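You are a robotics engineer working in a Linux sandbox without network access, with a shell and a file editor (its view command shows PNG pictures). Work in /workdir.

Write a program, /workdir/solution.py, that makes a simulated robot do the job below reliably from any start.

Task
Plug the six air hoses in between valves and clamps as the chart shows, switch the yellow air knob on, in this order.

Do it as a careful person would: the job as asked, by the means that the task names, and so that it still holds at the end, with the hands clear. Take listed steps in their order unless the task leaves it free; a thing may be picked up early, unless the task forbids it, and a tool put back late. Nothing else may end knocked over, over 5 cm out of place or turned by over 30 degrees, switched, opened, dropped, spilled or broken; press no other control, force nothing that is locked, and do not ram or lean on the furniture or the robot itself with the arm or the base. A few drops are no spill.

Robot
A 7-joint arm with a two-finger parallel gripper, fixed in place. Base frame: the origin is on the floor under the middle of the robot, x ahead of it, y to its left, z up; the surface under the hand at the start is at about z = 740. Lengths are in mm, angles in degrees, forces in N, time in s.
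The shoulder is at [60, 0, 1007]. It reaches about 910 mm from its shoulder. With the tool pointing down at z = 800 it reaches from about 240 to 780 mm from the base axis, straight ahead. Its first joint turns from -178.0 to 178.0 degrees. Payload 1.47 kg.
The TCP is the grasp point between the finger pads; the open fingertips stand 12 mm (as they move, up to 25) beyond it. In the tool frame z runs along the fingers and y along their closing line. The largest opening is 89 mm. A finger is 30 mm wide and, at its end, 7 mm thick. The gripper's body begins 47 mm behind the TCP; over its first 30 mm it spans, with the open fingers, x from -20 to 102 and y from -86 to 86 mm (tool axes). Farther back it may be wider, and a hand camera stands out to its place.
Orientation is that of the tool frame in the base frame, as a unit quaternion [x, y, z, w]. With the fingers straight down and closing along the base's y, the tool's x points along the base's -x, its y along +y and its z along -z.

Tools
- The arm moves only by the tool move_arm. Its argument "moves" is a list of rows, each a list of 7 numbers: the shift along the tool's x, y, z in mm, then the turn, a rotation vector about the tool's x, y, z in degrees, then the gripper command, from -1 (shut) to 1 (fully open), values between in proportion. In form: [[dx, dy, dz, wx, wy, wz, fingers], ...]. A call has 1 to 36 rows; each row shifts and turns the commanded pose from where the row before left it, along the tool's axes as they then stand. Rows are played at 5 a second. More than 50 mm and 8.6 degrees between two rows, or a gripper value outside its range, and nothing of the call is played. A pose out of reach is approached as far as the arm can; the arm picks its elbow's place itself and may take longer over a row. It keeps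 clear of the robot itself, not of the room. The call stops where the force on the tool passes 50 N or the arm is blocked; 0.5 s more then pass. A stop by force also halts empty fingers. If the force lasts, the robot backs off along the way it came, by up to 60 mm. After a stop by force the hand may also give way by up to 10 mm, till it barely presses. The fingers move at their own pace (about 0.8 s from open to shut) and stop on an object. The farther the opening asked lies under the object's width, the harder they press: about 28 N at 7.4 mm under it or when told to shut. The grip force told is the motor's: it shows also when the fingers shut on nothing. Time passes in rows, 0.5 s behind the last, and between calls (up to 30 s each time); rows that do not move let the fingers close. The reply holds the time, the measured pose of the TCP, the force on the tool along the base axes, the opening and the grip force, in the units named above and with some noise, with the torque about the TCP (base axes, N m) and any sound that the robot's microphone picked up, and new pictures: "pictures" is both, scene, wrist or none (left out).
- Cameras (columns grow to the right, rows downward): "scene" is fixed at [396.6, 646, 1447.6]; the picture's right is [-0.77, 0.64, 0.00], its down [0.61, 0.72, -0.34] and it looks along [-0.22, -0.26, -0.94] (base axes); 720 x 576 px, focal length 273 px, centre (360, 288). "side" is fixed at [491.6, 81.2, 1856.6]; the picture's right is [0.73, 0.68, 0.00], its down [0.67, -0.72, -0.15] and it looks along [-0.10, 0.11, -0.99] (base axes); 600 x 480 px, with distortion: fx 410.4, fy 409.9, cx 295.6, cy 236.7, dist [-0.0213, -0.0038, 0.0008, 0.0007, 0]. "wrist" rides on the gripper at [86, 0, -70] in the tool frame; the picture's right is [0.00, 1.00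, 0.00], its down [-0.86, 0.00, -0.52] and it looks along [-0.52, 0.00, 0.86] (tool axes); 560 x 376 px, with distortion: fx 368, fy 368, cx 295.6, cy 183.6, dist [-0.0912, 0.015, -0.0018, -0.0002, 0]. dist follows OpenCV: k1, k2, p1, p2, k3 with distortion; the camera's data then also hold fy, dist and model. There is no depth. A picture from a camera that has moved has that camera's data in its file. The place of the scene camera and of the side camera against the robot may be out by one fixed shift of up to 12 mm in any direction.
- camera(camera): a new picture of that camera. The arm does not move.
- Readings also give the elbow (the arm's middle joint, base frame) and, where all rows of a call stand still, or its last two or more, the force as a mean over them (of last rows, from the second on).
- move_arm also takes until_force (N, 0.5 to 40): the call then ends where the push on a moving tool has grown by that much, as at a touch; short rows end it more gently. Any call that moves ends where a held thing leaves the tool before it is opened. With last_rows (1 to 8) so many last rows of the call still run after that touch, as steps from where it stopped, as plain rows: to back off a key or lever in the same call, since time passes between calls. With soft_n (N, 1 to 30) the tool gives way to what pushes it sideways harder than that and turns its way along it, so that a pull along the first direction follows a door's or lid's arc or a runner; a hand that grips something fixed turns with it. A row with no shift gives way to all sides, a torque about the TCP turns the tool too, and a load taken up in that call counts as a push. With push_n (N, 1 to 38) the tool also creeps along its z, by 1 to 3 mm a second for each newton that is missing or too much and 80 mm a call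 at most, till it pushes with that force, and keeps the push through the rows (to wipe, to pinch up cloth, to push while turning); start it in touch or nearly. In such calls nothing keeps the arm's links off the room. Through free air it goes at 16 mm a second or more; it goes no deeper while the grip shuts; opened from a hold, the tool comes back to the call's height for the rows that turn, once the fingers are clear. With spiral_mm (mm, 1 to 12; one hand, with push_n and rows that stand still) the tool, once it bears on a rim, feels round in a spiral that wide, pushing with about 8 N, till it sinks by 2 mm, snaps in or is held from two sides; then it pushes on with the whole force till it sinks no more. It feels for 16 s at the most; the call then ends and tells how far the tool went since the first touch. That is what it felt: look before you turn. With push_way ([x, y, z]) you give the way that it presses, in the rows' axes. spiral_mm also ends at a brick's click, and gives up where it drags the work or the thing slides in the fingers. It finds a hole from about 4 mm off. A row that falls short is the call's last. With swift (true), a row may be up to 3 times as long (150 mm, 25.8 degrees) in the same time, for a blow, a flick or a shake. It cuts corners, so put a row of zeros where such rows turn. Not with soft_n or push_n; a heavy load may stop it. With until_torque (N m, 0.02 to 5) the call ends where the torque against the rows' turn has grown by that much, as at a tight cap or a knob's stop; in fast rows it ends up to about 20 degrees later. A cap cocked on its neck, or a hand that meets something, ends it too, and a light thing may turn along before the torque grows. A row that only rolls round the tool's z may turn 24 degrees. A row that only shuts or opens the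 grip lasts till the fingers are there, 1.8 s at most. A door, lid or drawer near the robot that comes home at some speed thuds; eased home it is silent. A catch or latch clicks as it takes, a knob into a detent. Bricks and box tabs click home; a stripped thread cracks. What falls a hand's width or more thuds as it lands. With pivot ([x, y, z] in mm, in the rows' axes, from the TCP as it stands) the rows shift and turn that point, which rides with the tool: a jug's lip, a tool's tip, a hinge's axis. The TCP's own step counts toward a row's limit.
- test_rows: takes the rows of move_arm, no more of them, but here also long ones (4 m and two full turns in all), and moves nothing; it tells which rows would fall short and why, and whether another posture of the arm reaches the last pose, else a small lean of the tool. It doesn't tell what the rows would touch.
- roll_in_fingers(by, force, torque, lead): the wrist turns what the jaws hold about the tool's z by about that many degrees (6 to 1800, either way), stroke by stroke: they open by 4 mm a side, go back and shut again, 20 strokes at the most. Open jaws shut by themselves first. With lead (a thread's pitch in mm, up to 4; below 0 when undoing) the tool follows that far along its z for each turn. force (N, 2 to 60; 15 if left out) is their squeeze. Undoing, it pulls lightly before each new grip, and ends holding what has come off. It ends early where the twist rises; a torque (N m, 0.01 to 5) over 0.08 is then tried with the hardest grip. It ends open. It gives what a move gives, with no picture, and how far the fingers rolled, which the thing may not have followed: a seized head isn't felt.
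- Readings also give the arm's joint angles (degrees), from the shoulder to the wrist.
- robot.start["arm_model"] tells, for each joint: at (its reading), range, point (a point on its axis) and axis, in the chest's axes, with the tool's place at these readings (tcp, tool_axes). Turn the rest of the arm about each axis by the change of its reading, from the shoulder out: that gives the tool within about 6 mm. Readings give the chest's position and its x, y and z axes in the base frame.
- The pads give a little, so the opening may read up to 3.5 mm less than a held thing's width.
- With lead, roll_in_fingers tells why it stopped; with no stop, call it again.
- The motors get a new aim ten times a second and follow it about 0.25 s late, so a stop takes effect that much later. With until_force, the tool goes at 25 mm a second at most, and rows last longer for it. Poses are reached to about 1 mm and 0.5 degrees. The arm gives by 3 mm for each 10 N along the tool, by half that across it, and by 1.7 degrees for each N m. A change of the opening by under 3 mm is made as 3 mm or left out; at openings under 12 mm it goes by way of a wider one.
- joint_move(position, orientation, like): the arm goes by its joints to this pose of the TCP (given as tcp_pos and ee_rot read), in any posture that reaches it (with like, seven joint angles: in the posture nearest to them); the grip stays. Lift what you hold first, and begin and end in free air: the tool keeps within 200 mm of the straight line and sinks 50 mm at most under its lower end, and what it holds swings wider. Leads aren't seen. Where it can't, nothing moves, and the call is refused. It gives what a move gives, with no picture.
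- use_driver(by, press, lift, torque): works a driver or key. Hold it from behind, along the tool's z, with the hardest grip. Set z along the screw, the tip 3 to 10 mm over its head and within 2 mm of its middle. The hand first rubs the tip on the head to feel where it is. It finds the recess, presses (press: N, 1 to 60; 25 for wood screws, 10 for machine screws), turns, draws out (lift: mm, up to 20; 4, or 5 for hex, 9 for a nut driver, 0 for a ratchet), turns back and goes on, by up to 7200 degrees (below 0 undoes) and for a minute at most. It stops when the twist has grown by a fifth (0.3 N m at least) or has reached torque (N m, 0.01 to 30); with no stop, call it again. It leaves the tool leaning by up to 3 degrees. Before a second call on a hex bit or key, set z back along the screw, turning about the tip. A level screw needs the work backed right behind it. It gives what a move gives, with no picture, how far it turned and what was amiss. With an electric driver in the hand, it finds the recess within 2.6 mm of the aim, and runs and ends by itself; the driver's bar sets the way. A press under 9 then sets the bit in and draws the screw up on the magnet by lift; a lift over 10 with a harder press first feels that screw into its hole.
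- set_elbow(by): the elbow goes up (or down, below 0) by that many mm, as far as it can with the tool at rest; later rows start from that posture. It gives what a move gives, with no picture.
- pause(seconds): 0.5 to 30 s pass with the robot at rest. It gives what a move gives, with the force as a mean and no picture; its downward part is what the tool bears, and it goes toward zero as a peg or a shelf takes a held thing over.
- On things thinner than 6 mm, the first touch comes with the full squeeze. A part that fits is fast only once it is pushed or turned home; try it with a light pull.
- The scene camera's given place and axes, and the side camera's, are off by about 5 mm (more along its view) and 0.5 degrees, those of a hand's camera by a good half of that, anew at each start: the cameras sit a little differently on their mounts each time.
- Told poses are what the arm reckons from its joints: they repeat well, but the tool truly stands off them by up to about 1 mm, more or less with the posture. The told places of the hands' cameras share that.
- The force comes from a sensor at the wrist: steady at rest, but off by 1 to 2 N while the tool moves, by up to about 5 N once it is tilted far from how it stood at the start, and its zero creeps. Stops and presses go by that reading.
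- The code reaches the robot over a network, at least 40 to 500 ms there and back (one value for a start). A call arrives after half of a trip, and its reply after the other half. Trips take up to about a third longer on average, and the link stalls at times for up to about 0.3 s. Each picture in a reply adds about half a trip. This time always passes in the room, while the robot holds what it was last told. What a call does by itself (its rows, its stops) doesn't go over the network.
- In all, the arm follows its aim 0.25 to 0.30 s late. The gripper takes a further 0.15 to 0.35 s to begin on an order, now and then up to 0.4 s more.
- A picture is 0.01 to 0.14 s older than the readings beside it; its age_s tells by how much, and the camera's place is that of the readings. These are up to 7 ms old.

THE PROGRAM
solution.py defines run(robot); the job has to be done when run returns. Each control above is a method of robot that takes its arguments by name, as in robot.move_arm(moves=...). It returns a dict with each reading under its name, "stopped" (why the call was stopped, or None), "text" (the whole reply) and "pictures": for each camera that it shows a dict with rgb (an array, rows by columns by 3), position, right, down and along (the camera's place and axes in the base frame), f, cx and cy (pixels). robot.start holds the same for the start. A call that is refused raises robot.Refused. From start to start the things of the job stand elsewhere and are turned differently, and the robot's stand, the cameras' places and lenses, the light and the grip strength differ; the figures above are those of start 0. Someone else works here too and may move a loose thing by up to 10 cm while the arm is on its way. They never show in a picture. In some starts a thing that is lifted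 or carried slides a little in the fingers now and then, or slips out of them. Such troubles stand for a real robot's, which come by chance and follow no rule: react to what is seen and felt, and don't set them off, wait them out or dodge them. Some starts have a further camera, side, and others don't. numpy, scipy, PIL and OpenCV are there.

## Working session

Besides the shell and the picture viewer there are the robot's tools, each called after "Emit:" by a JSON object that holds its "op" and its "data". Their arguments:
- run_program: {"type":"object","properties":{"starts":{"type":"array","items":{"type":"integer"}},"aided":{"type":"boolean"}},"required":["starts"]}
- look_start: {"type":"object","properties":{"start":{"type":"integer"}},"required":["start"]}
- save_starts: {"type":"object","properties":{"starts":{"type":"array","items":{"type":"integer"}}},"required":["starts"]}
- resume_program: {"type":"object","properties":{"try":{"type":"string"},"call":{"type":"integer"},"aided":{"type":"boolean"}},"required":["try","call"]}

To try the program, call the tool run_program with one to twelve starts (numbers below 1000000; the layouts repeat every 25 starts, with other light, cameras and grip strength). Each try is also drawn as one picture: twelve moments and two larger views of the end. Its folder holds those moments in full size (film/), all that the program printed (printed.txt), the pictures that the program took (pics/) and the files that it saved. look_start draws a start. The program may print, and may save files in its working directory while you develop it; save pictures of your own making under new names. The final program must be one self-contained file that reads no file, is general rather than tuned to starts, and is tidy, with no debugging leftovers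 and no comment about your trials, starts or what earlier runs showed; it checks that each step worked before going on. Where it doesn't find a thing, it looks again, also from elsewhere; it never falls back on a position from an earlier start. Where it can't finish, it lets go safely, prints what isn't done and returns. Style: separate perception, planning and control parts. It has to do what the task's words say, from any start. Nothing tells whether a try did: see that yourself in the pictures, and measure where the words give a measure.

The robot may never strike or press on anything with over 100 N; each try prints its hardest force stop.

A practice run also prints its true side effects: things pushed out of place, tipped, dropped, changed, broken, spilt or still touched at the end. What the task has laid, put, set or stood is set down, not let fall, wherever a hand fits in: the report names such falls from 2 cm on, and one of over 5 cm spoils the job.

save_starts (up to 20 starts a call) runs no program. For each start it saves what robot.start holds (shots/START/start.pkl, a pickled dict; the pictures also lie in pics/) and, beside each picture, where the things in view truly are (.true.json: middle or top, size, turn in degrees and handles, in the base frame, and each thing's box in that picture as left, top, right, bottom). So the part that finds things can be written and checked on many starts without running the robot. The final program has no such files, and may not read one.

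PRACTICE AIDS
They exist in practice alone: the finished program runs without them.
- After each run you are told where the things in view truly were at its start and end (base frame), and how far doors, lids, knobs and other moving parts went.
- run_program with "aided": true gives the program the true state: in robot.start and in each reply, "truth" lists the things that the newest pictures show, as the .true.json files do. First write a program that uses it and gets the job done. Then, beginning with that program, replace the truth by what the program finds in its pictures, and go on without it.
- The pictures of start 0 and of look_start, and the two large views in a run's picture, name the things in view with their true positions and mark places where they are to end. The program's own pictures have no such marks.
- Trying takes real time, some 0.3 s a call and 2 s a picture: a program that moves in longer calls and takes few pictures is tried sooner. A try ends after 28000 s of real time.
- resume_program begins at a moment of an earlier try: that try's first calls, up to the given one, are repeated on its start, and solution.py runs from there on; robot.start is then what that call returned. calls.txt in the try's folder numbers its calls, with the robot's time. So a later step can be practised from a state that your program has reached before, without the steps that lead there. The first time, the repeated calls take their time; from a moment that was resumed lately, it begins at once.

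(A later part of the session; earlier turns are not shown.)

View /workdir/tmp/a.png

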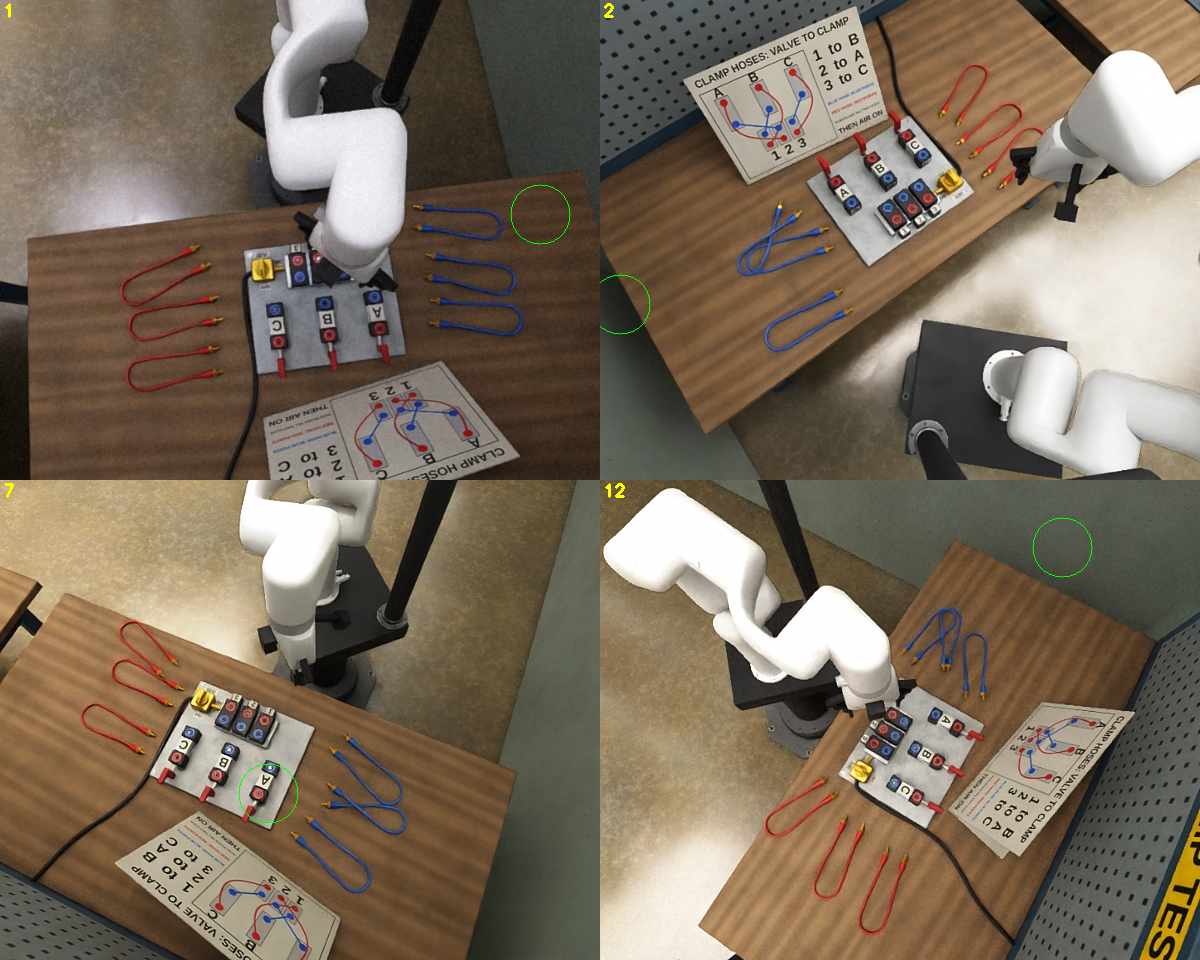

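```bash
cd /workdir; ls; wc -l src/*.py; cat src/a_geometry.py src/b_views.py
```

```text
__pycache__
dev
pics
runs
shots
solution.py
src
src_030
start0
tmp
   299 src/a_geometry.py
   193 src/b_views.py
   372 src/c_things.py
   336 src/d_postures.py
   492 src/e_plans.py
   237 src/f_control.py
   444 src/g_job.py
  2373 total
"""Plug six air hoses in between valves and clamps as the chart shows, then turn the air on.

Lengths are in mm, angles in degrees, forces in N. The file has five parts: the known shapes of
robot and panel, perception, planning, control, and the job itself.
"""
import copy
import itertools
from collections import Counter
from dataclasses import dataclass
from functools import cached_property, lru_cache

import cv2
import numpy as np
from scipy.optimize import least_squares
from scipy.sparse.csgraph import dijkstra
from scipy.spatial.transform import Rotation

# =================================================================================================
# Shapes and kinematics
# =================================================================================================

UP = np.array([0.0, 0.0, 1.0])
BENCH_Z = 740.0

# The panel's frame: u runs from the valves to the clamps, v to the left, z is the base frame's.
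VALVES = {"1": 48.0, "2": 0.0, "3": -48.0}
CLAMPS = {"A": 112.0, "B": 0.0, "C": -112.0}
PORTS = {(name, colour): np.array([u, v, 791.3])
         for name, v in VALVES.items() for colour, u in (("red", -70.0), ("blue", -32.0))}
PORTS.update({(name, colour): np.array([u, v, 790.0])
              for name, v in CLAMPS.items() for colour, u in (("red", 103.0), ("blue", 33.0))})
KNOB = np.array([-62.0, -130.0, 806.0])
KNOB_WIDTH = 12.0

# Solid parts as (u from, u to, v from, v to, z from, z to).
KNOB_HANDLE = (-82, -42, -150, -110, 770, 807)
PANEL_PARTS = [(-118, 172, -170, 170, 700, 750), (-90, -12, -76, 76, 700, 764),
               (-86, -38, -154, -106, 700, 777), (-68, -56, -106, -76, 700, 768),
               (-70, 260, -188, -170, 700, 751)]
for _v in VALVES.values():
    PANEL_PARTS += [(-89, -13, _v - 20, _v + 20, 700, 791), (-113, -89, _v - 12, _v + 12, 700, 783)]
for _v in CLAMPS.values():
    PANEL_PARTS += [(18, 118, _v - 18, _v + 18, 700, 790), (118, 140, _v - 6, _v + 6, 700, 777),
                    (136, 153, _v - 7, _v + 7, 700, 819), (136, 178, _v - 7, _v + 7, 804, 819)]
CLAMP_ROW = (18, 153, -130, 130, 700, 790)
PLATE_MIDDLE = (-114, 168, -166, 166, 749, 750)
BENCH_FRONT = -212.0
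CHART_FOOT = 185.0

# Parts of the panel that share a colour with the plugs.
PAINTED = {colour: [(u - 15, u + 15, v - 15, v + 15, z - 1, z + 1)
                    for (_, tint), (u, v, z) in PORTS.items() if tint == colour]
           for colour in ("red", "blue")}
PAINTED["red"] += [(132, 182, v - 11, v + 11, 762, 823) for v in CLAMPS.values()]
PAINTED["brass"] = [(-90, -34, -158, -102, 748, 810), (-71, -53, -106, -74, 752, 772)]

# A plug from hose to tip: (station from, station to, radius, whether it is brass).
PLUG_PARTS = [(-40.0, -23.0, 3.0, False), (-23.0, -18.5, 5.3, False), (-18.5, 1.0, 7.0, False),
              (1.0, 9.0, 7.5, True), (9.0, 21.0, 3.3, True), (21.0, 23.0, 2.2, True)]
PLUG_TIP = 23.0
PLUG_WIDTH = 14.4
SEATED_HEIGHT = 8.0
LYING_Z = BENCH_Z + 8.0
HOSE_RADIUS = 3.0
HOSE_LENGTH = 378.0
# How far a resting hose turns in each of 30 steps from a plug to the top of its bend.
HOSE_BENDS = np.interp(np.arange(30), [12, 19, 23, 29], [0.0, 1.2, 11.0, 11.5])

FULL_GAP = 88.7
LENS_PLACE = np.array([86.0, 0.0, -70.0])
LENS_AXES = np.array([[0.0, 1.0, 0.0], [-0.856, 0.0, -0.517], [-0.517, 0.0, 0.856]])

SHOULDER = np.array([60.0, 0.0, 1007.0])
MAST = np.array([-99.0, 174.0])
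LINK_TWIST = np.radians([0, -90, 90, 90, 90, 90, -90])
LINK_A = np.array([0, 0, 0, 52.5, 77.5, 0, 76.0])
LINK_D = np.array([0, 0, 293.0, 0, 342.5, 0, 247.0])
UPPER_ARM, FOREARM = np.hypot(LINK_A[3], LINK_D[2]), np.hypot(LINK_A[4], LINK_D[4])
ELBOW_BULGE = 45.0
JOINT_SIGN = np.array([1, 1, 1, -1, 1, 1, 1])
JOINT_ZERO = np.array([0, 0, 0, 180, 0, 0, 0])
JOINT_RANGE = np.array([[-175.0, 175], [-116, 118], [-175, 175], [-3, 181], [-175, 175],
                        [-95, 178], [-175, 175]])


def unit(v):
    v = np.asarray(v, float)
    return v / (np.linalg.norm(v, axis=-1, keepdims=True) + 1e-12)


def distance(a, b):
    return np.linalg.norm(np.asarray(a) - b, axis=-1)


def segment_points(a, b, count):
    shares = np.linspace(0, 1, count)[:, None]
    return a[..., None, :] + shares * (b - a)[..., None, :]


def heading(angle):
    return np.array([np.cos(np.radians(angle)), np.sin(np.radians(angle)), 0.0])


def bearing(v):
    return np.degrees(np.arctan2(v[..., 1], v[..., 0]))


def wrapped(angle):
    return (angle + 180.0) % 360.0 - 180.0


def angle_between(a, b):
    return np.degrees(np.arccos(np.clip(np.sum(unit(a) * unit(b), axis=-1), -1, 1)))


def turn(axis, angle):
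    return Rotation.from_rotvec(unit(axis) * np.radians(angle)).as_matrix()


def across(axis, upward=UP):
    """Two unit vectors square to an axis and to each other, the first also square to upward."""
    first = unit(np.cross(axis, upward if abs(axis @ upward) < 0.99 else np.roll(upward, 1)))
    return first, np.cross(axis, first)


@dataclass
class Pose:
    """A place and the axes (columns) of the tool or of the panel, in the base frame."""
    p: np.ndarray
    R: np.ndarray

    def shifted(self, by):
        return Pose(self.p + by, self.R)

    def raised(self, by):
        return self.shifted(by * UP)

    def turned(self, R, about):
        return Pose(about + R @ (self.p - about), R @ self.R)

    def to_world(self, points):
        return np.asarray(points) @ self.R.T + self.p

    def to_local(self, points):
        return (np.asarray(points) - self.p) @ self.R

    def turn_to(self, other):
        return Rotation.from_matrix(other.R @ self.R.T).as_rotvec(degrees=True)

    def towards(self, other, share):
        part = Rotation.from_rotvec(share * self.turn_to(other), degrees=True).as_matrix()
        return Pose(self.p + share * (other.p - self.p), part @ self.R)


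@dataclass(eq=False)
class Plug:
    """A plug's middle and its axis, which points to the tip."""
    centre: np.ndarray
    axis: np.ndarray

    def at(self, station):
        return self.centre + np.multiply.outer(station, self.axis)

    def to_world(self, pose):
        return Plug(pose.to_world(self.centre), pose.R @ self.axis)

    def to_local(self, pose):
        return Plug(pose.to_local(self.centre), self.axis @ pose.R)


def fingertip_z(gap):
    return -30.0 + np.sqrt(55.0 ** 2 - (gap / 2 - 8.85) ** 2)


def finger_boxes(gap):
    """Pad and shank of both fingers as (x from, x to, y from, y to, z from, z to), tool frame."""
    y, z = gap / 2, fingertip_z(gap)
    one = [(-15, 15, y, y + 7, z - 19, z), (-15, 15, y, y + 13, z - 42, z - 19)]
    return one + [(a, b, -d, -c, e, f) for a, b, c, d, e, f in one]


def body_boxes(gap):
    """Knuckles, housing, the block on its back, the camera and its strut, tool frame."""
    y, z = gap / 2, fingertip_z(gap)
    return [(-15, 15, y, y + 28, -62, z - 42), (-15, 15, -y - 28, -y, -62, z - 42),
            (-12, 12, -y - 46, y + 46, -90, -45), (-24, 24, -48, 48, -85, -47),
            (-37, 37, -50, 50, -185, -85), (-59, -30, -22, 22, -127, -85),
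            (74, 107, -21, 21, -100, -64), (35, 80, -7, 7, -130, -90)]


def box_distance(points, boxes):
    """Signed distance of each point to the nearest box."""
    boxes = np.asarray(boxes, float)
    best = np.full(points.shape[:-1], np.inf)
    for low, high in zip(boxes[:, 0::2], boxes[:, 1::2]):
        d = np.maximum(low - points, points - high)
        outside = np.sqrt(np.sum(np.maximum(d, 0) ** 2, axis=-1))
        best = np.minimum(best, outside + np.minimum(d.max(axis=-1), 0))
    return best


def box_range(frame, boxes, eye, rays):
    """How far each ray goes from the eye till it meets one of a frame's boxes."""
    boxes, ways = np.asarray(boxes, float), (rays @ frame.R)[:, None] + 1e-9
    low, high = ((boxes[:, k::2] - frame.to_local(eye)) / ways for k in (0, 1))
    enter, leave = np.minimum(low, high).max(axis=-1), np.maximum(low, high).min(axis=-1)
    return np.where((enter < leave) & (leave > 0), enter, np.inf).min(axis=-1)


def box_points(boxes, spacing):
    """A lattice of points on the faces of boxes."""
    points = []
    for box in boxes:
        ticks = [np.linspace(a, b, int(np.ceil((b - a) / spacing)) + 1)
                 for a, b in zip(box[0::2], box[1::2])]
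        lattice = np.stack(np.meshgrid(*ticks), axis=-1).reshape(-1, 3)
        points.append(lattice[box_distance(lattice, [box]) > -1e-6])
    return np.vstack(points)


def link_turn(joint, angle):
    c, s, one = np.cos(angle), np.sin(angle), np.ones_like(angle)
    ct, st = np.cos(LINK_TWIST[joint]), np.sin(LINK_TWIST[joint])
    rows = [c, -s, 0 * one, s * ct, c * ct, -st * one, s * st, c * st, ct * one]
    return np.stack(rows, axis=-1).reshape(np.shape(angle) + (3, 3))


def link_frames(q):
    """Origins and axes of the seven links for joint angles q; the last link is the tool."""
    q = np.radians(np.asarray(q, float) * JOINT_SIGN + JOINT_ZERO)
    p, R = SHOULDER, np.broadcast_to(np.eye(3), q.shape[:-1] + (3, 3))
    origins, axes = [], []
    for joint in range(7):
        p = p + R[..., 0] * LINK_A[joint]
        R = R @ link_turn(joint, q[..., joint])
        p = p + R[..., 2] * LINK_D[joint]
        origins.append(p)
        axes.append(R)
    return np.stack(origins, axis=-2), np.stack(axes, axis=-3)


def joint_margin(q):
    return np.minimum(q - JOINT_RANGE[:, 0], JOINT_RANGE[:, 1] - q).min(axis=-1)


def spare_reach(shoulder):
    """How much longer the arm is than it need be, given the shoulder's place in the tool frame."""
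    x, y, z = np.moveaxis(shoulder, -1, 0)
    return UPPER_ARM + FOREARM - np.hypot(z + LINK_D[6], np.hypot(x, y) - LINK_A[6])


def inverse_kinematics(pose):
    """Joint angles that reach a pose, for a sweep of the last joint."""
    q7 = np.radians(np.arange(-170.0, 171.0, 2.5))
    R6 = pose.R @ np.swapaxes(link_turn(6, q7), -1, -2)
    wrist = pose.p - pose.R[:, 2] * LINK_D[6] - R6[..., 0] * LINK_A[6]
    shoulder = np.einsum("nji,nj->ni", R6, SHOULDER - wrist)
    with np.errstate(invalid="ignore", divide="ignore"):
        bend = np.arccos((UPPER_ARM ** 2 + FOREARM ** 2 - np.sum(shoulder ** 2, 1))
                         / (2 * UPPER_ARM * FOREARM))
        q4 = bend - np.arctan2(LINK_A[3], LINK_D[2]) - np.arctan2(LINK_A[4], LINK_D[4])
        radial = -LINK_A[3] * np.cos(q4) - LINK_D[2] * np.sin(q4) - LINK_A[4]
        axial = -LINK_A[3] * np.sin(q4) + LINK_D[2] * np.cos(q4) - LINK_D[4]
        roll = np.arcsin(shoulder[:, 2] / radial)
    found = []
    for q5 in (roll, np.pi - roll):
        q6 = np.arctan2(axial, radial * np.cos(q5)) - np.arctan2(shoulder[:, 1], shoulder[:, 0])
        R3 = R6 @ np.swapaxes(link_turn(3, q4) @ link_turn(4, q5) @ link_turn(5, q6), -1, -2)
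        for side in (1, -1):
            q1 = np.arctan2(side * R3[:, 1, 2], side * R3[:, 0, 2])
            q2 = side * np.arccos(np.clip(R3[:, 2, 2], -1, 1))
            q3 = np.arctan2(side * R3[:, 2, 1], -side * R3[:, 2, 0])
            found.append(np.column_stack([q1, q2, q3, q4, q5, q6, q7]))
    q = np.degrees(np.vstack(found))
    q = wrapped((q[np.isfinite(q).all(axis=1)] - JOINT_ZERO) * JOINT_SIGN)
    return q[joint_margin(q) > 5]


def track(q, poses):
    """Follow poses from each of the postures q with the least joint motion.

    Returns the joint angles (pose, posture, joint) and which postures never fell short.
    """
    q, trail = np.array(q, float), []
    kept = np.ones(len(q), bool)
    for pose in poses:
        for _ in range(3):
            origins, axes = link_frames(q)
            miss = Rotation.from_matrix(pose.R @ np.swapaxes(axes[:, 6], 1, 2)).as_rotvec()
            error = np.hstack([pose.p - origins[:, 6], 200 * miss])
            spin = axes[..., 2] * JOINT_SIGN[:, None]
            jacobian = np.concatenate([np.cross(spin, origins[:, 6:] - origins), 200 * spin], 2)
            normal = np.swapaxes(jacobian, 1, 2) @ jacobian + 25 * np.eye(6)
            q = q + np.degrees(jacobian @ np.linalg.solve(normal, error[..., None]))[..., 0]
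        kept &= (np.linalg.norm(error, axis=1) < 2) & (joint_margin(q) > 5)
        trail.append(q)
    return np.array(trail), kept



# =================================================================================================
# Perception
# =================================================================================================


def ramp(values, low, high):
    return np.clip((values - low) / (high - low), 0, 1)


class View:
    """A picture, its camera, and the hand that may hide part of it."""

    def __init__(self, picture, hand=None, gap=FULL_GAP):
        self.rgb = np.asarray(picture["rgb"], np.float32)
        self.size = np.array(self.rgb.shape[1::-1])
        self.focal = np.array([picture["f"], picture.get("fy", picture["f"])], float)
        self.centre = np.array([picture["cx"], picture["cy"]], float)
        self.distortion = np.array(picture.get("dist", np.zeros(5)), float)
        axes = np.column_stack([picture["right"], picture["down"], picture["along"]])
        self.told = Pose(np.array(picture["position"], float),
                         Rotation.from_matrix(axes).as_matrix())
        self.hand, self.gap = hand, gap
        self.correct(np.zeros(6), np.ones(3))

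    def mounted(self, mount):
        twist = Rotation.from_rotvec(mount[3:], degrees=True).as_matrix()
        return Pose(self.told.to_world(mount[:3]), self.told.R @ twist)

    def correct(self, mount, white, panel=None):
        """Allow for how the camera sits on its mount and for its colour cast.

        Brass has to be told from the bench's wood; before the panel a duller shade will do.
        """
        self.eye = self.mounted(mount)
        r, g, b = np.moveaxis(np.log(self.rgb / white.astype(np.float32) + 8), -1, 0)
        duller = np.float32(0.3) * (self.outline(panel, [PLATE_MIDDLE]) if panel else 0)
        self.maps = {"red": ramp(r - np.maximum(g, b), 0.55, 0.95),
                     "blue": ramp(b - r, 0.2, 0.6) * ramp(b - g, 0.05, 0.25),
                     "brass": ramp(g - b + duller, 0.62, 0.95) * ramp(r - g, 0.7, 0.5)}

    def project(self, points, eye=None):
        local = (eye or self.eye).to_local(points)
        depth = np.maximum(local[..., 2], 1e-3)
        x, y = np.clip(local[..., 0] / depth, -2, 2), np.clip(local[..., 1] / depth, -2, 2)
        k1, k2, p1, p2, k3 = self.distortion
        r2 = x * x + y * y
        radial = 1 + r2 * (k1 + r2 * (k2 + r2 * k3))
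        bent = [x * radial + 2 * p1 * x * y + p2 * (r2 + 2 * x * x),
                y * radial + 2 * p2 * x * y + p1 * (r2 + 2 * y * y)]
        pixels = np.stack(bent, axis=-1) * self.focal + self.centre
        return np.where((r2 < 4)[..., None], pixels, -1e3)

    def rays(self, pixels):
        matrix = np.eye(3)
        matrix[[0, 1], [0, 1]], matrix[:2, 2] = self.focal, self.centre
        flat = cv2.undistortPoints(np.reshape(pixels, (-1, 1, 2)).astype(float), matrix,
                                   self.distortion)[:, 0]
        return unit(np.column_stack([flat, np.ones(len(flat))]) @ self.eye.R.T)

    def sample(self, image, points):
        """What an image holds where these points show, and zero outside it."""
        pixels = self.project(points).astype(np.float32).reshape(-1, 2)
        padded = np.pad(pixels, ((0, -len(pixels) % 1024 + 1024), (0, 0))).reshape(-1, 1024, 2)
        values = cv2.remap(image, padded, None, cv2.INTER_LINEAR)
        shape = image.shape[2:]
        return values.reshape((-1,) + shape)[:len(pixels)].reshape(np.shape(points)[:-1] + shape)

    def outline(self, frame, boxes):
        """The mask of the pixels that boxes cover."""
        mask = np.zeros(self.rgb.shape[:2], np.uint8)
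        for box in boxes:
            pixels = self.project(frame.to_world(box_points([box], 12)))
            pixels = pixels[pixels[:, 0] > -1e3]
            if len(pixels) > 2:
                cv2.fillConvexPoly(mask, cv2.convexHull(np.round(pixels).astype(np.int32)), 1)
        return mask

    @cached_property
    def unhidden(self):
        """One where the fingers hide nothing."""
        if self.hand is None:
            return np.ones(self.rgb.shape[:2], np.float32)
        boxes = finger_boxes(self.gap) + body_boxes(self.gap)[:2]
        return 1 - cv2.dilate(self.outline(self.hand, boxes), np.ones((7, 7))).astype(np.float32)


def level_grid(frame, us, vs, z):
    u, v = np.meshgrid(us, vs)
    return frame.to_world(np.stack([u, v, np.full_like(u, z)], axis=-1))


def panel_frame(x, y, z, yaw):
    return Pose(np.array([x, y, z], float), turn(UP, yaw))


def guess_panel(view):
    """Where the pattern of port rings and knob fits a picture best: (score, panel frame)."""
    cell, rim = 4.0, 45
    xs, ys = np.arange(-100, 1100, cell), np.arange(-900, 900, cell)
    grid = level_grid(panel_frame(0, 0, 0, 0), xs, ys, 791.0)
    spots = {}
    for colour, image in view.maps.items():
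        flat = view.sample(image, grid)
        spot = cv2.GaussianBlur(flat, (0, 0), 2.0) - cv2.GaussianBlur(flat, (0, 0), 7.0)
        spots[colour] = np.tanh(spot / 0.25)
    marks = [(colour, place) for (_, colour), place in PORTS.items()] + 3 * [("brass", KNOB)]
    best = (-np.inf, None)
    for yaw in np.arange(-180, 180, 3.0):
        score = 0
        for colour, place in marks:
            dx, dy = np.round(turn(UP, yaw) @ place / cell)[:2].astype(int)
            score = score + spots[colour][rim + dy:dy - rim, rim + dx:dx - rim]
        row, column = np.unravel_index(score.argmax(), score.shape)
        if score[row, column] > best[0]:
            best = (score[row, column], panel_frame(xs[column + rim], ys[row + rim], 0, yaw))
    return best


def find_ring(view, place, colour, reach=10.0):
    """The pixel at the middle of the port ring that is expected near a place, or None."""
    cell, half = 0.5, 32
    ticks = np.arange(-half - reach / cell, half + reach / cell + 1) * cell
    patch = view.sample(view.rgb, level_grid(Pose(place, np.eye(3)), ticks, ticks, 0.0))
    tint = (patch[..., 0] - patch[..., 2]) * (1 if colour == "red" else -1)
    radius = np.hypot(*np.mgrid[-half:half + 1, -half:half + 1]) * cell
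    ring = cv2.GaussianBlur(((radius > 6.2) & (radius < 12.4)).astype(np.float32), (0, 0), 1.2)
    match = cv2.matchTemplate(tint, ring, cv2.TM_CCOEFF_NORMED)
    peak = np.array(np.unravel_index(match.argmax(), match.shape))
    if match.max() < 0.88 or peak.min() < 1 or peak.max() > len(match) - 2:
        return None
    row, column = peak
    lines = np.array([match[row, column - 1:column + 2], match[row - 1:row + 2, column]])
    fraction = 0.5 * (lines[:, 0] - lines[:, 2]) / (lines @ [1, -2, 1])
    return view.project(place + np.append((peak[::-1] + fraction) * cell - reach, 0))


def find_rings(view, panel):
    """Pairs of a port's place in the panel and its pixel."""
    found = [(place, find_ring(view, panel.to_world(place), colour))
             for (_, colour), place in PORTS.items()]
    return [(place, pixel) for place, pixel in found if pixel is not None]


def fit_panel(views, panel):
    """The panel's frame and the wrist camera's error on its mount, from the port rings."""
    sightings = [(view, *map(np.array, zip(*rings)))
                 for view in views if (rings := find_rings(view, panel))]

    def misfit(x):
        frame = panel_frame(*x[:4])
        misses = [(view.project(frame.to_world(places), view.mounted(x[4:])) - pixels).ravel()
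                  for view, places, pixels in sightings]
        return np.concatenate(misses + [x[2:3] / 2, x[4:7] / 5, x[7:] / 0.5])

    first = np.r_[panel.p, bearing(panel.R[:, 0]), np.zeros(6)]
    x = least_squares(misfit, first, loss="soft_l1").x
    return panel_frame(*x[:4]), x[4:]


def plate_white(view, panel):
    """The camera's colour cast, from the grey plate."""
    plate = level_grid(panel, np.arange(20.0, 150, 5), np.r_[-70.0:-40:5, 45.0:75:5], 750.0)
    seen = view.sample(view.rgb, plate)[view.sample(view.unhidden, plate) > 0.9]
    white = np.median(seen, axis=0) if len(seen) else np.ones(3)
    return white / white.mean()


def read_chart(view, panel):
    """Which clamp each valve feeds, by the chart's straight blue lines; None if it is unclear."""
    v, z = np.meshgrid(np.arange(420.0, -260, -1), np.arange(740.0, 1040))
    face = panel.to_world(np.stack([215 + 0.36 * (z - BENCH_Z), v, z], axis=-1))
    blue, red = (view.sample(view.maps[colour], face) for colour in ("blue", "red"))
    disc = cv2.getStructuringElement(cv2.MORPH_ELLIPSE, (9, 9))
    blobs = cv2.morphologyEx((blue > 0.4).astype(np.uint8), cv2.MORPH_OPEN, disc)
    _, _, stats, dots = cv2.connectedComponentsWithStats(blobs)
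    paper = cv2.blur(view.sample(view.rgb, face).min(axis=-1), (45, 45))
    bright = paper[dots[1:, 1].astype(int), dots[1:, 0].astype(int)] > 0.45 * paper.max()
    dots = dots[1:][bright & (stats[1:, 4] > 80) & (stats[1:, 4] < 450)]
    if len(dots) != 6:
        return None
    dots = dots[np.argsort(dots[:, 1])]
    valves, clamps = (row[np.argsort(row[:, 0])] for row in (dots[:3], dots[3:]))
    tint = view.sample(np.log(view.rgb[..., 2] + 8) - np.log(view.rgb[..., 0] + 8), face)
    thin = cv2.morphologyEx(tint, cv2.MORPH_TOPHAT, disc)
    ink = cv2.dilate(np.maximum.reduce([ramp(thin, 0.1, 0.3), blue, 0.6 * red]), np.ones((3, 3)))
    lines = np.round(segment_points(valves[:, None], clamps[None], 60)).astype(int)
    drawn = ink[lines[..., 1], lines[..., 0]].mean(axis=-1)
    order = max(itertools.permutations(range(3)), key=lambda o: drawn[range(3), o].sum())
    if drawn[range(3), order].min() < 0.8:
        return None
    return {valve: list(CLAMPS)[k] for valve, k in zip(VALVES, order)}
```

```bash
cd /workdir; cat src/c_things.py
```

```text
# Marks by which a plug is known: (station, offset across, what shows there, weight).
PLUG_MARKS = ([(5, side, "brass", 1.0) for side in (-4.5, 0, 4.5)]
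              + [(13, 0, "brass", 1.5), (19, 0, "brass", 1.0), (-9, 0, "brass", -2.0),
                 (29, 0, "brass", -1.0), (17, -8, "brass", -1.0), (17, 8, "brass", -1.0)]
              + [(s, side, "hose", 0.7) for s in (-4, -10, -16) for side in (-4.5, 0, 4.5)]
              + [(-27, 0, "hose", 0.7), (-36, 0, "hose", 0.7), (6, 0, "hose", -1.0),
                 (-32, -8, "hose", -0.5), (-32, 8, "hose", -0.5)])


def plug_likeness(view, colour, centres, axes):
    """How much the picture looks like a plug at each of these centres and axes, up to 1."""
    sideways = unit(np.cross(axes, centres - view.eye.p))
    nearer = np.cross(axes, sideways)
    score = 0
    for station, offset, what, weight in PLUG_MARKS:
        radius = sum(part[2] for part in PLUG_PARTS if part[0] <= station < part[1])
        bulge = np.sqrt(max(radius ** 2 - offset ** 2, 0))
        marks = centres + station * axes + offset * sideways + bulge * nearer
        score = score + weight * view.sample(view.maps[colour if what == "hose" else what], marks)
    return score / sum(max(mark[3], 0) for mark in PLUG_MARKS)


def plug_image(eye, rays, plug, softness):
    """The shares of brass and of hose colour that a plug gives along rays from the eye."""
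    lean = rays @ plug.axis
    slant = np.sqrt(np.maximum(1 - lean ** 2, 1e-4))
    towards = plug.centre - eye
    miss = np.abs(np.cross(rays, plug.axis) @ towards) / slant
    station = (lean * (rays @ towards) - towards @ plug.axis) / slant ** 2
    brass, hose = np.zeros(len(rays)), np.zeros(len(rays))
    for first, last, radius, is_brass in PLUG_PARTS[::-1 if lean.mean() > 0 else 1]:
        bulge = np.sqrt(np.maximum(radius ** 2 - miss ** 2, 0)) * np.abs(lean)
        beyond = (np.abs(station - (first + last) / 2) - (last - first) / 2) * slant - bulge
        cover = ramp(np.maximum(miss - radius, beyond), softness, -softness)
        hidden = cover * (ramp(miss, radius + softness, radius - softness) > 0)
        brass = np.maximum(brass, cover) if is_brass else brass * (1 - hidden)
        hose = hose * (1 - hidden) if is_brass else np.maximum(hose, cover)
    return brass, hose


def plug_patch(view, colour, plug, panel):
    """Rays round a plug in a picture, what they show, and whether that says anything of it."""
    ends = view.project(plug.at(np.array([-30.0, 22.0])))
    scale = view.focal[0] / distance(plug.centre, view.eye.p)
    mask = np.zeros(view.rgb.shape[:2], np.uint8)
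    cv2.line(mask, *map(tuple, np.round(ends).astype(int).tolist()), 1, max(int(24 * scale), 3))
    rows, columns = np.nonzero(mask * view.unhidden)
    stride = max(int(scale / 1.2), 1)
    picked = (rows % stride == 0) & (columns % stride == 0)
    rows, columns = rows[picked], columns[picked]
    if len(rows) < 20:
        return None
    rays = view.rays(np.column_stack([columns, rows]))
    reach = distance(plug.centre, view.eye.p)
    free = ((box_range(panel, PANEL_PARTS, view.eye.p, rays) > reach - 8)
            & (view.maps["blue" if colour == "red" else "red"][rows, columns] < 0.5))
    return rays, [(view.maps[what][rows, columns],
                   free & ~np.isfinite(box_range(panel, PAINTED[what], view.eye.p, rays)))
                  for what in ("brass", colour)], max(1.2 / scale, 0.8)


def fit_plug(views, colour, plug, panel, firmness=(0.02, 0.02, 0.02, 0.01, 0.01), frame=np.eye(3)):
    """Refine a plug by its outline in pictures; returns it and how well it fits, up to 1.

    The plug is held to its first place along the frame's axes, and to its first axis sideways and
    upwards, with the given firmness.
    """
    swing = np.array(across(plug.axis, frame[:, 2]))

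    def moved(x):
        return Plug(plug.centre + frame @ x[:3], unit(plug.axis + np.radians(x[3:]) @ swing))

    def pairs(x, blur):
        return [(shown[usable], seen[usable]) for view, (rays, layers, softness) in patches
                for shown, (seen, usable) in zip(
                    plug_image(view.eye.p, rays, moved(x), softness * blur), layers)]

    def misfit(x, blur):
        return np.concatenate([shown - seen for shown, seen in pairs(x, blur)] + [x * firmness])

    x = np.zeros(5)
    for blur in (2.5, 1.0):
        patches = [(view, patch) for view in views
                   if (patch := plug_patch(view, colour, moved(x), panel))]
        if not patches:
            return plug, 0.0
        x = least_squares(misfit, x, args=(blur,), diff_step=None, x_scale=1.0, max_nfev=12,
                          ftol=1e-4).x
    shown, seen = (np.concatenate(side) for side in zip(*pairs(x, 1.0)))
    return moved(x), float(np.minimum(shown, seen).sum() / (shown.sum() + 20))


def pinched(plug):
    """A plug in the tool's frame, once the pads have centred it."""
    return Plug(plug.centre * [1, 0, 1], unit(plug.axis * [1, 0, 1]))


def fit_held_plug(view, colour, grip, panel):
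    """How a plug lies in the fingers, and how well that fits the picture."""
    sight = unit(grip.centre - LENS_PLACE)
    frame = view.hand.R @ np.column_stack([sight, np.cross([0, 1, 0], sight), [0, 1, 0]])
    plug, fit = fit_plug([view], colour, grip.to_world(view.hand), panel, (2, 0.05, 2, 1, 2), frame)
    return plug.to_local(view.hand), fit


def distinct(centres, axes, scores, least, most):
    """The best of many guesses at plugs, none of which overlaps a better one."""
    stations, found = np.linspace(-14, 14, 8), []
    spines = centres[:, None] + stations[:, None] * axes[:, None]
    left = np.nonzero(scores > least)[0]
    while len(left) and len(found) < most:
        best = left[scores[left].argmax()]
        found.append(Plug(centres[best], axes[best]))
        left = left[distance(spines[left, :, None], spines[best]).min(axis=(1, 2)) > 7]
    return found


def bright_pixels(image, stride):
    rows, columns = np.nonzero(image[::stride, ::stride] > 0.6)
    return np.column_stack([columns, rows]) * stride


def guess_lying_plugs(view, colour, panel):
    """Centres, axes and likeness of plugs that may lie where a picture shows brass."""
    pixels = bright_pixels(view.maps["brass"], max(int(500 / (view.eye.p[2] - BENCH_Z)), 1))
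    rays = view.rays(pixels) if len(pixels) else np.empty((0, 3))
    collars = view.eye.p + rays * ((panel.p[2] + LYING_Z - view.eye.p[2]) / rays[:, 2:])
    local = panel.to_local(collars)
    collars = collars[(rays[:, 2] < 0) & (local[:, 0] > BENCH_FRONT - 20)
                      & (box_distance(local, PAINTED["brass"]) > 15)][:3000]
    ways = np.array([heading(angle) for angle in range(0, 360, 5)])
    axes = np.tile(ways, (len(collars), 1))
    centres = np.repeat(collars, len(ways), axis=0) - 5 * axes
    return centres, axes, plug_likeness(view, colour, centres, axes)


def find_lying_plugs(views, colour, panel):
    """The plugs of a colour that lie on the bench."""
    guesses = zip(*(guess_lying_plugs(view, colour, panel) for view in views))
    return distinct(*map(np.concatenate, guesses), 0.6, 8)


def common_places(views, images, panel, zone):
    """Places in a zone that are bright in the images of two views."""
    heights = panel.p[2] + np.arange(LYING_Z - 2, 1000, 2.0)
    places = [np.empty((0, 3))]
    for (view, image), (other, its_image) in itertools.combinations(zip(views, images), 2):
        pixels = bright_pixels(image, 2)
        if len(pixels):
            rays = view.rays(pixels[::len(pixels) // 2000 + 1])[:, None]
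            points = view.eye.p + rays * (heights[:, None] - view.eye.p[2]) / rays[..., 2:]
            places.append(points[other.sample(cv2.dilate(its_image, None), points) > 0.5])
    places = np.unique(np.round(np.vstack(places) / 3), axis=0) * 3
    local = panel.to_local(places)
    places = places[(box_distance(local, PANEL_PARTS) > 2) & (box_distance(local, [zone]) < 0)]
    return places[::len(places) // 800 + 1]


def plug_hints(views, colour, panel, seated, zone):
    """Places where a loose plug may have its collar or its thick sleeve, and that part's station."""
    rims = [(u - 6, u + 6, v - 6, v + 6, z, z + 7) for u, v, z in (PORTS[port] for port in seated)]
    brass = [view.maps["brass"] * (view.outline(panel, PAINTED["brass"] + rims) == 0)
             for view in views]
    disc = cv2.getStructuringElement(cv2.MORPH_ELLIPSE, (9, 9))
    thick = [cv2.erode(view.maps[colour], disc) for view in views]
    collars, sleeves = (common_places(views, images, panel, zone) for images in (brass, thick))
    return np.vstack([collars, sleeves]), np.repeat([6.0, -9.0], [len(collars), len(sleeves)])


def find_loose_plugs(views, colour, panel, seated, zone, on_bench=True):
    """The plugs of a colour in a zone but in no port, from pictures from different sides.

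    Those that lie flat on the bench may be left out. Returns (sureness, plug), the surest first.
    """
    homes = np.reshape([PORTS[port] + SEATED_HEIGHT * UP for port in seated], (-1, 3))

    def possible(centres, axes):
        middles, ends = panel.to_local(centres), panel.to_local(centres + 12 * axes)
        return ((distance(middles[..., None, :], homes).min(axis=-1, initial=99) > 14)
                & (box_distance(ends, PANEL_PARTS) > -5) & (ends[..., 2] > BENCH_Z)
                & (on_bench | (middles[..., 2] > LYING_Z + 9) | (axes[..., 2] < -0.4)))

    def likeness(centres, axes):
        each = [plug_likeness(view, colour, centres, axes) for view in views]
        return np.sort(each, axis=0)[-2:].mean(axis=0)

    places, stations = plug_hints(views, colour, panel, seated, zone)
    ways = np.array([np.sin(tilt) * heading(angle) - np.cos(tilt) * UP
                     for tilt in np.radians(np.arange(0.1, 140, 10))
                     for angle in np.arange(0, 360, 10 / np.sin(tilt))])
    axes = np.tile(ways, (len(places), 1))
    centres = (places[:, None] - stations[:, None, None] * ways).reshape(-1, 3)
    for station in (-30, -15):
        kept = sum(view.sample(view.maps[colour], centres + station * axes) > 0.5 for view in views) > 1
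        centres, axes = centres[kept], axes[kept]
    kept = possible(centres, axes)
    centres, axes, found = centres[kept], axes[kept], []
    for guess in distinct(centres, axes, likeness(centres, axes), 0.55, 7):
        plug, fit = fit_plug(views, colour, guess, panel)
        sureness = (fit + likeness(plug.centre, plug.axis)) / 2
        if (min(fit, sureness) > 0.52 and possible(plug.centre, plug.axis)
                and all(distance(plug.centre, other.centre) > 8 for _, other in found)):
            found.append((sureness, plug))
    return sorted(found, key=lambda pair: -pair[0])


def shows_no_plug(view, plug):
    """Whether a picture shows that a plug which should be here is not."""
    spine = plug.at(np.linspace(-30, -12, 10))
    coloured = cv2.dilate(np.maximum(view.maps["red"], view.maps["blue"]), None)
    return view.sample(view.unhidden, spine).min() > 0.9 and view.sample(coloured, spine).mean() < 0.4


def knob_angle(view, panel):
    """Where the knob's mark points in the panel's frame (0 is off, 90 on); None if it is hidden."""
    angles = np.arange(-180, 180, 2)
    marks = np.array([[KNOB + radius * heading(angle) + offset * heading(angle + 90)
                       for radius in range(7, 17) for offset in (-3.6, 0, 3.6)]
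                      for angle in angles])
    shine = np.log(view.sample(view.rgb, panel.to_world(marks))[..., 0] + 8)
    left, middle, right = np.median(shine.reshape(len(angles), -1, 3), axis=1).T
    contrast = cv2.blur(np.minimum(left, right) - middle, (1, 3))[:, 0]
    return float(angles[contrast.argmax()]) if contrast.max() > 0.1 else None


@dataclass
class Hose:
    """A hose: its plugs, its middle line from the first on, and where others cross it.

    Its side is 1 where the other leg belongs on the left, looking along the first plug; else -1.
    Where its own legs cross, hooked tells how clearly the first lies under the other (or over it,
    below 0).
    """
    plugs: tuple
    line: np.ndarray
    side: int
    crossed: list = ()
    hooked: float = 0.0

    def reversed(self):
        return Hose(self.plugs[::-1], self.line[::-1], -self.side,
                    [(len(self.line) - 1 - place, above) for place, above in self.crossed],
                    -self.hooked)

    @property
    def untwisted(self):
        """Whether it lies as an open U, so that it is known how it will hang."""
        half = len(self.line) // 2
        return (len(self.plugs) == 2
                and distance(self.line[:half - 6, None], self.line[half + 6:]).min() > 18)

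    @property
    def warp(self):
        """By how much a lasting bend keeps it from the side on which it should hang."""
        plug = self.plugs[0]
        aside = self.side * (self.line.mean(axis=0) - plug.centre) @ np.cross(UP, plug.axis)
        return max(14 - aside, 0.0) * self.untwisted


def bend_side(line):
    return -1 if wrapped(np.diff(bearing(np.diff(line, axis=0)))).sum() > 0 else 1


def hose_ridges(view, colour):
    """An image that is brightest along the middle of hoses, and middling behind the fingers."""
    shine = view.rgb[..., 0 if colour == "red" else 2]
    solid = view.maps[colour] > 0.9
    level = np.percentile(shine[solid], 70) if solid.any() else 255.0
    ridges = cv2.GaussianBlur(view.maps[colour] * np.minimum(shine / level, 1), (0, 0), 1.0)
    return np.where(view.unhidden > 0, ridges, 0.45).astype(np.float32)


def trace_leg(ridges, plug, height, sense):
    """Likely courses of a hose from a plug to the top of its bend: (scores, lines, bearings)."""
    step = HOSE_LENGTH / 2 / len(HOSE_BENDS)
    lines = np.append(plug.at(-PLUG_TIP)[:2], height)[None, None]
    bearings, scores = np.array([bearing(-plug.axis)]), np.zeros(1)
    choices = np.array([-20, -12, -7, -3.5, -1.5, 0, 1.5, 3.5, 7, 12, 20])
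    for k, usual in enumerate(sense * HOSE_BENDS):
        parent = np.repeat(np.arange(len(lines)), len(choices))
        extra = np.tile(choices, len(lines))
        onward = bearings[parent] + usual + extra
        way = np.column_stack([np.cos(np.radians(onward)), np.sin(np.radians(onward)), 0 * extra])
        place = lines[parent, -1] + step * way
        total = (scores[parent] + ridges(place) + ridges(place - step / 2 * way)
                 - (0.015 if k > 1 else 0.002) * np.abs(extra) * np.minimum(np.abs(extra), 10))
        order = np.argsort(-total)[:1500]
        cells = np.round(place[order, :2] / 1.5) @ [1e6, 1e3] + np.round(onward[order] / 4)
        best = order[np.sort(np.unique(cells, return_index=True)[1])[:250]]
        lines = np.concatenate([lines[parent[best]], place[best, None]], axis=1)
        bearings, scores = onward[best], total[best]
    return scores, lines, bearings


def join_legs(leg, other):
    """The best whole line from two sets of legs that bend towards each other, and its score."""
    (worth, lines, ways), (other_worth, other_lines, other_ways) = leg, other
    apart = distance(lines[:, None, -1], other_lines[:, -1])
    kink = np.abs(wrapped(ways[:, None] - other_ways + 180))
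    total = (worth[:, None] + other_worth - 0.6 * np.maximum(apart - 5, 0)
             - 0.1 * np.maximum(kink - 15, 0))
    a, b = np.unravel_index(total.argmax(), total.shape)
    top = (lines[a, -1] + other_lines[b, -1]) / 2
    return total[a, b], np.vstack([lines[a, :-1], top, other_lines[b, -2::-1]])


def trace_hoses(views, colour, plugs, panel):
    """Pair plugs by following their hoses to where they meet."""
    images, height = [hose_ridges(view, colour) for view in views], panel.p[2] + BENCH_Z + 4

    def ridges(points):
        return np.max([view.sample(image, points) for view, image in zip(views, images)], axis=0)

    legs = [{sense: trace_leg(ridges, plug, height, sense) for sense in (1, -1)} for plug in plugs]
    joined = {(i, j): max((join_legs(legs[i][sense], legs[j][-sense]) for sense in (1, -1)),
                          key=lambda join: join[0])
              for i, j in itertools.combinations(range(len(plugs)), 2)}
    sets = [pairs for count in range(4) for pairs in itertools.combinations(joined, count)
            if len(set(sum(pairs, ()))) == 2 * count]
    best = max(sets, key=lambda pairs: sum(joined[pair][0] - 55 for pair in pairs))
    return [Hose((plugs[i], plugs[j]), joined[i, j][1], bend_side(joined[i, j][1]))
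            for i, j in best]


def crossings(line, other):
    """Where two lines cross, as fractional places in each."""
    a, b = line[:-1, None, :2], other[None, :-1, :2]
    da, db = np.diff(line, axis=0)[:, None, :2], np.diff(other, axis=0)[None, :, :2]

    def cross(first, second):
        return first[..., 0] * second[..., 1] - first[..., 1] * second[..., 0]

    s, t = cross(b - a, db) / (cross(da, db) + 1e-9), cross(b - a, da) / (cross(da, db) + 1e-9)
    return [(i + s[i, j], j + t[i, j])
            for i, j in zip(*np.nonzero((s >= 0) & (s < 1) & (t >= 0) & (t < 1)))]


def along_line(line, places):
    return np.stack([np.interp(places, np.arange(len(line)), part) for part in line.T], axis=-1)


def shading_break(view, colour, line, place):
    """How sharply the shading changes along a hose near a place; the upper hose's does not."""
    points = along_line(line, place + np.linspace(-2.2, 2.2, 41)) + 3 * UP
    sideways = np.cross(unit(np.gradient(points, axis=0)), UP)
    band = points[:, None] + sideways[:, None] * np.linspace(-1.5, 1.5, 5)[:, None]
    shine = np.log(view.sample(view.rgb, band)[..., 0 if colour == "red" else 2] + 5)
    return float(np.abs(shine[4:] - shine[:-4]).mean())


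def overlaps(views, colour, line, other):
    """Where another line crosses one: (place, how clearly this one is on top, or below 0 under)."""
    found = []
    for place, its in crossings(line, other):
        around = along_line(line, place + np.arange(-2, 3))
        view = max(views, key=lambda view: view.sample(view.unhidden, around).sum())
        found.append((place, np.log(shading_break(view, colour, other, its)
                                    / shading_break(view, colour, line, place))))
    return found


def find_hoses(views, colour, panel):
    """The hoses of a colour on the bench, and all plugs seen there."""
    plugs = find_lying_plugs(views, colour, panel)
    hoses = trace_hoses(views, colour, plugs, panel)
    for hose in hoses:
        hose.crossed = [crossing for other in hoses if other is not hose
                        for crossing in overlaps(views, colour, hose.line, other.line)]
        legs = np.array_split(hose.line, 2)
        hose.hooked = -sum(above for _, above in overlaps(views, colour, *legs))
    return hoses, plugs
```

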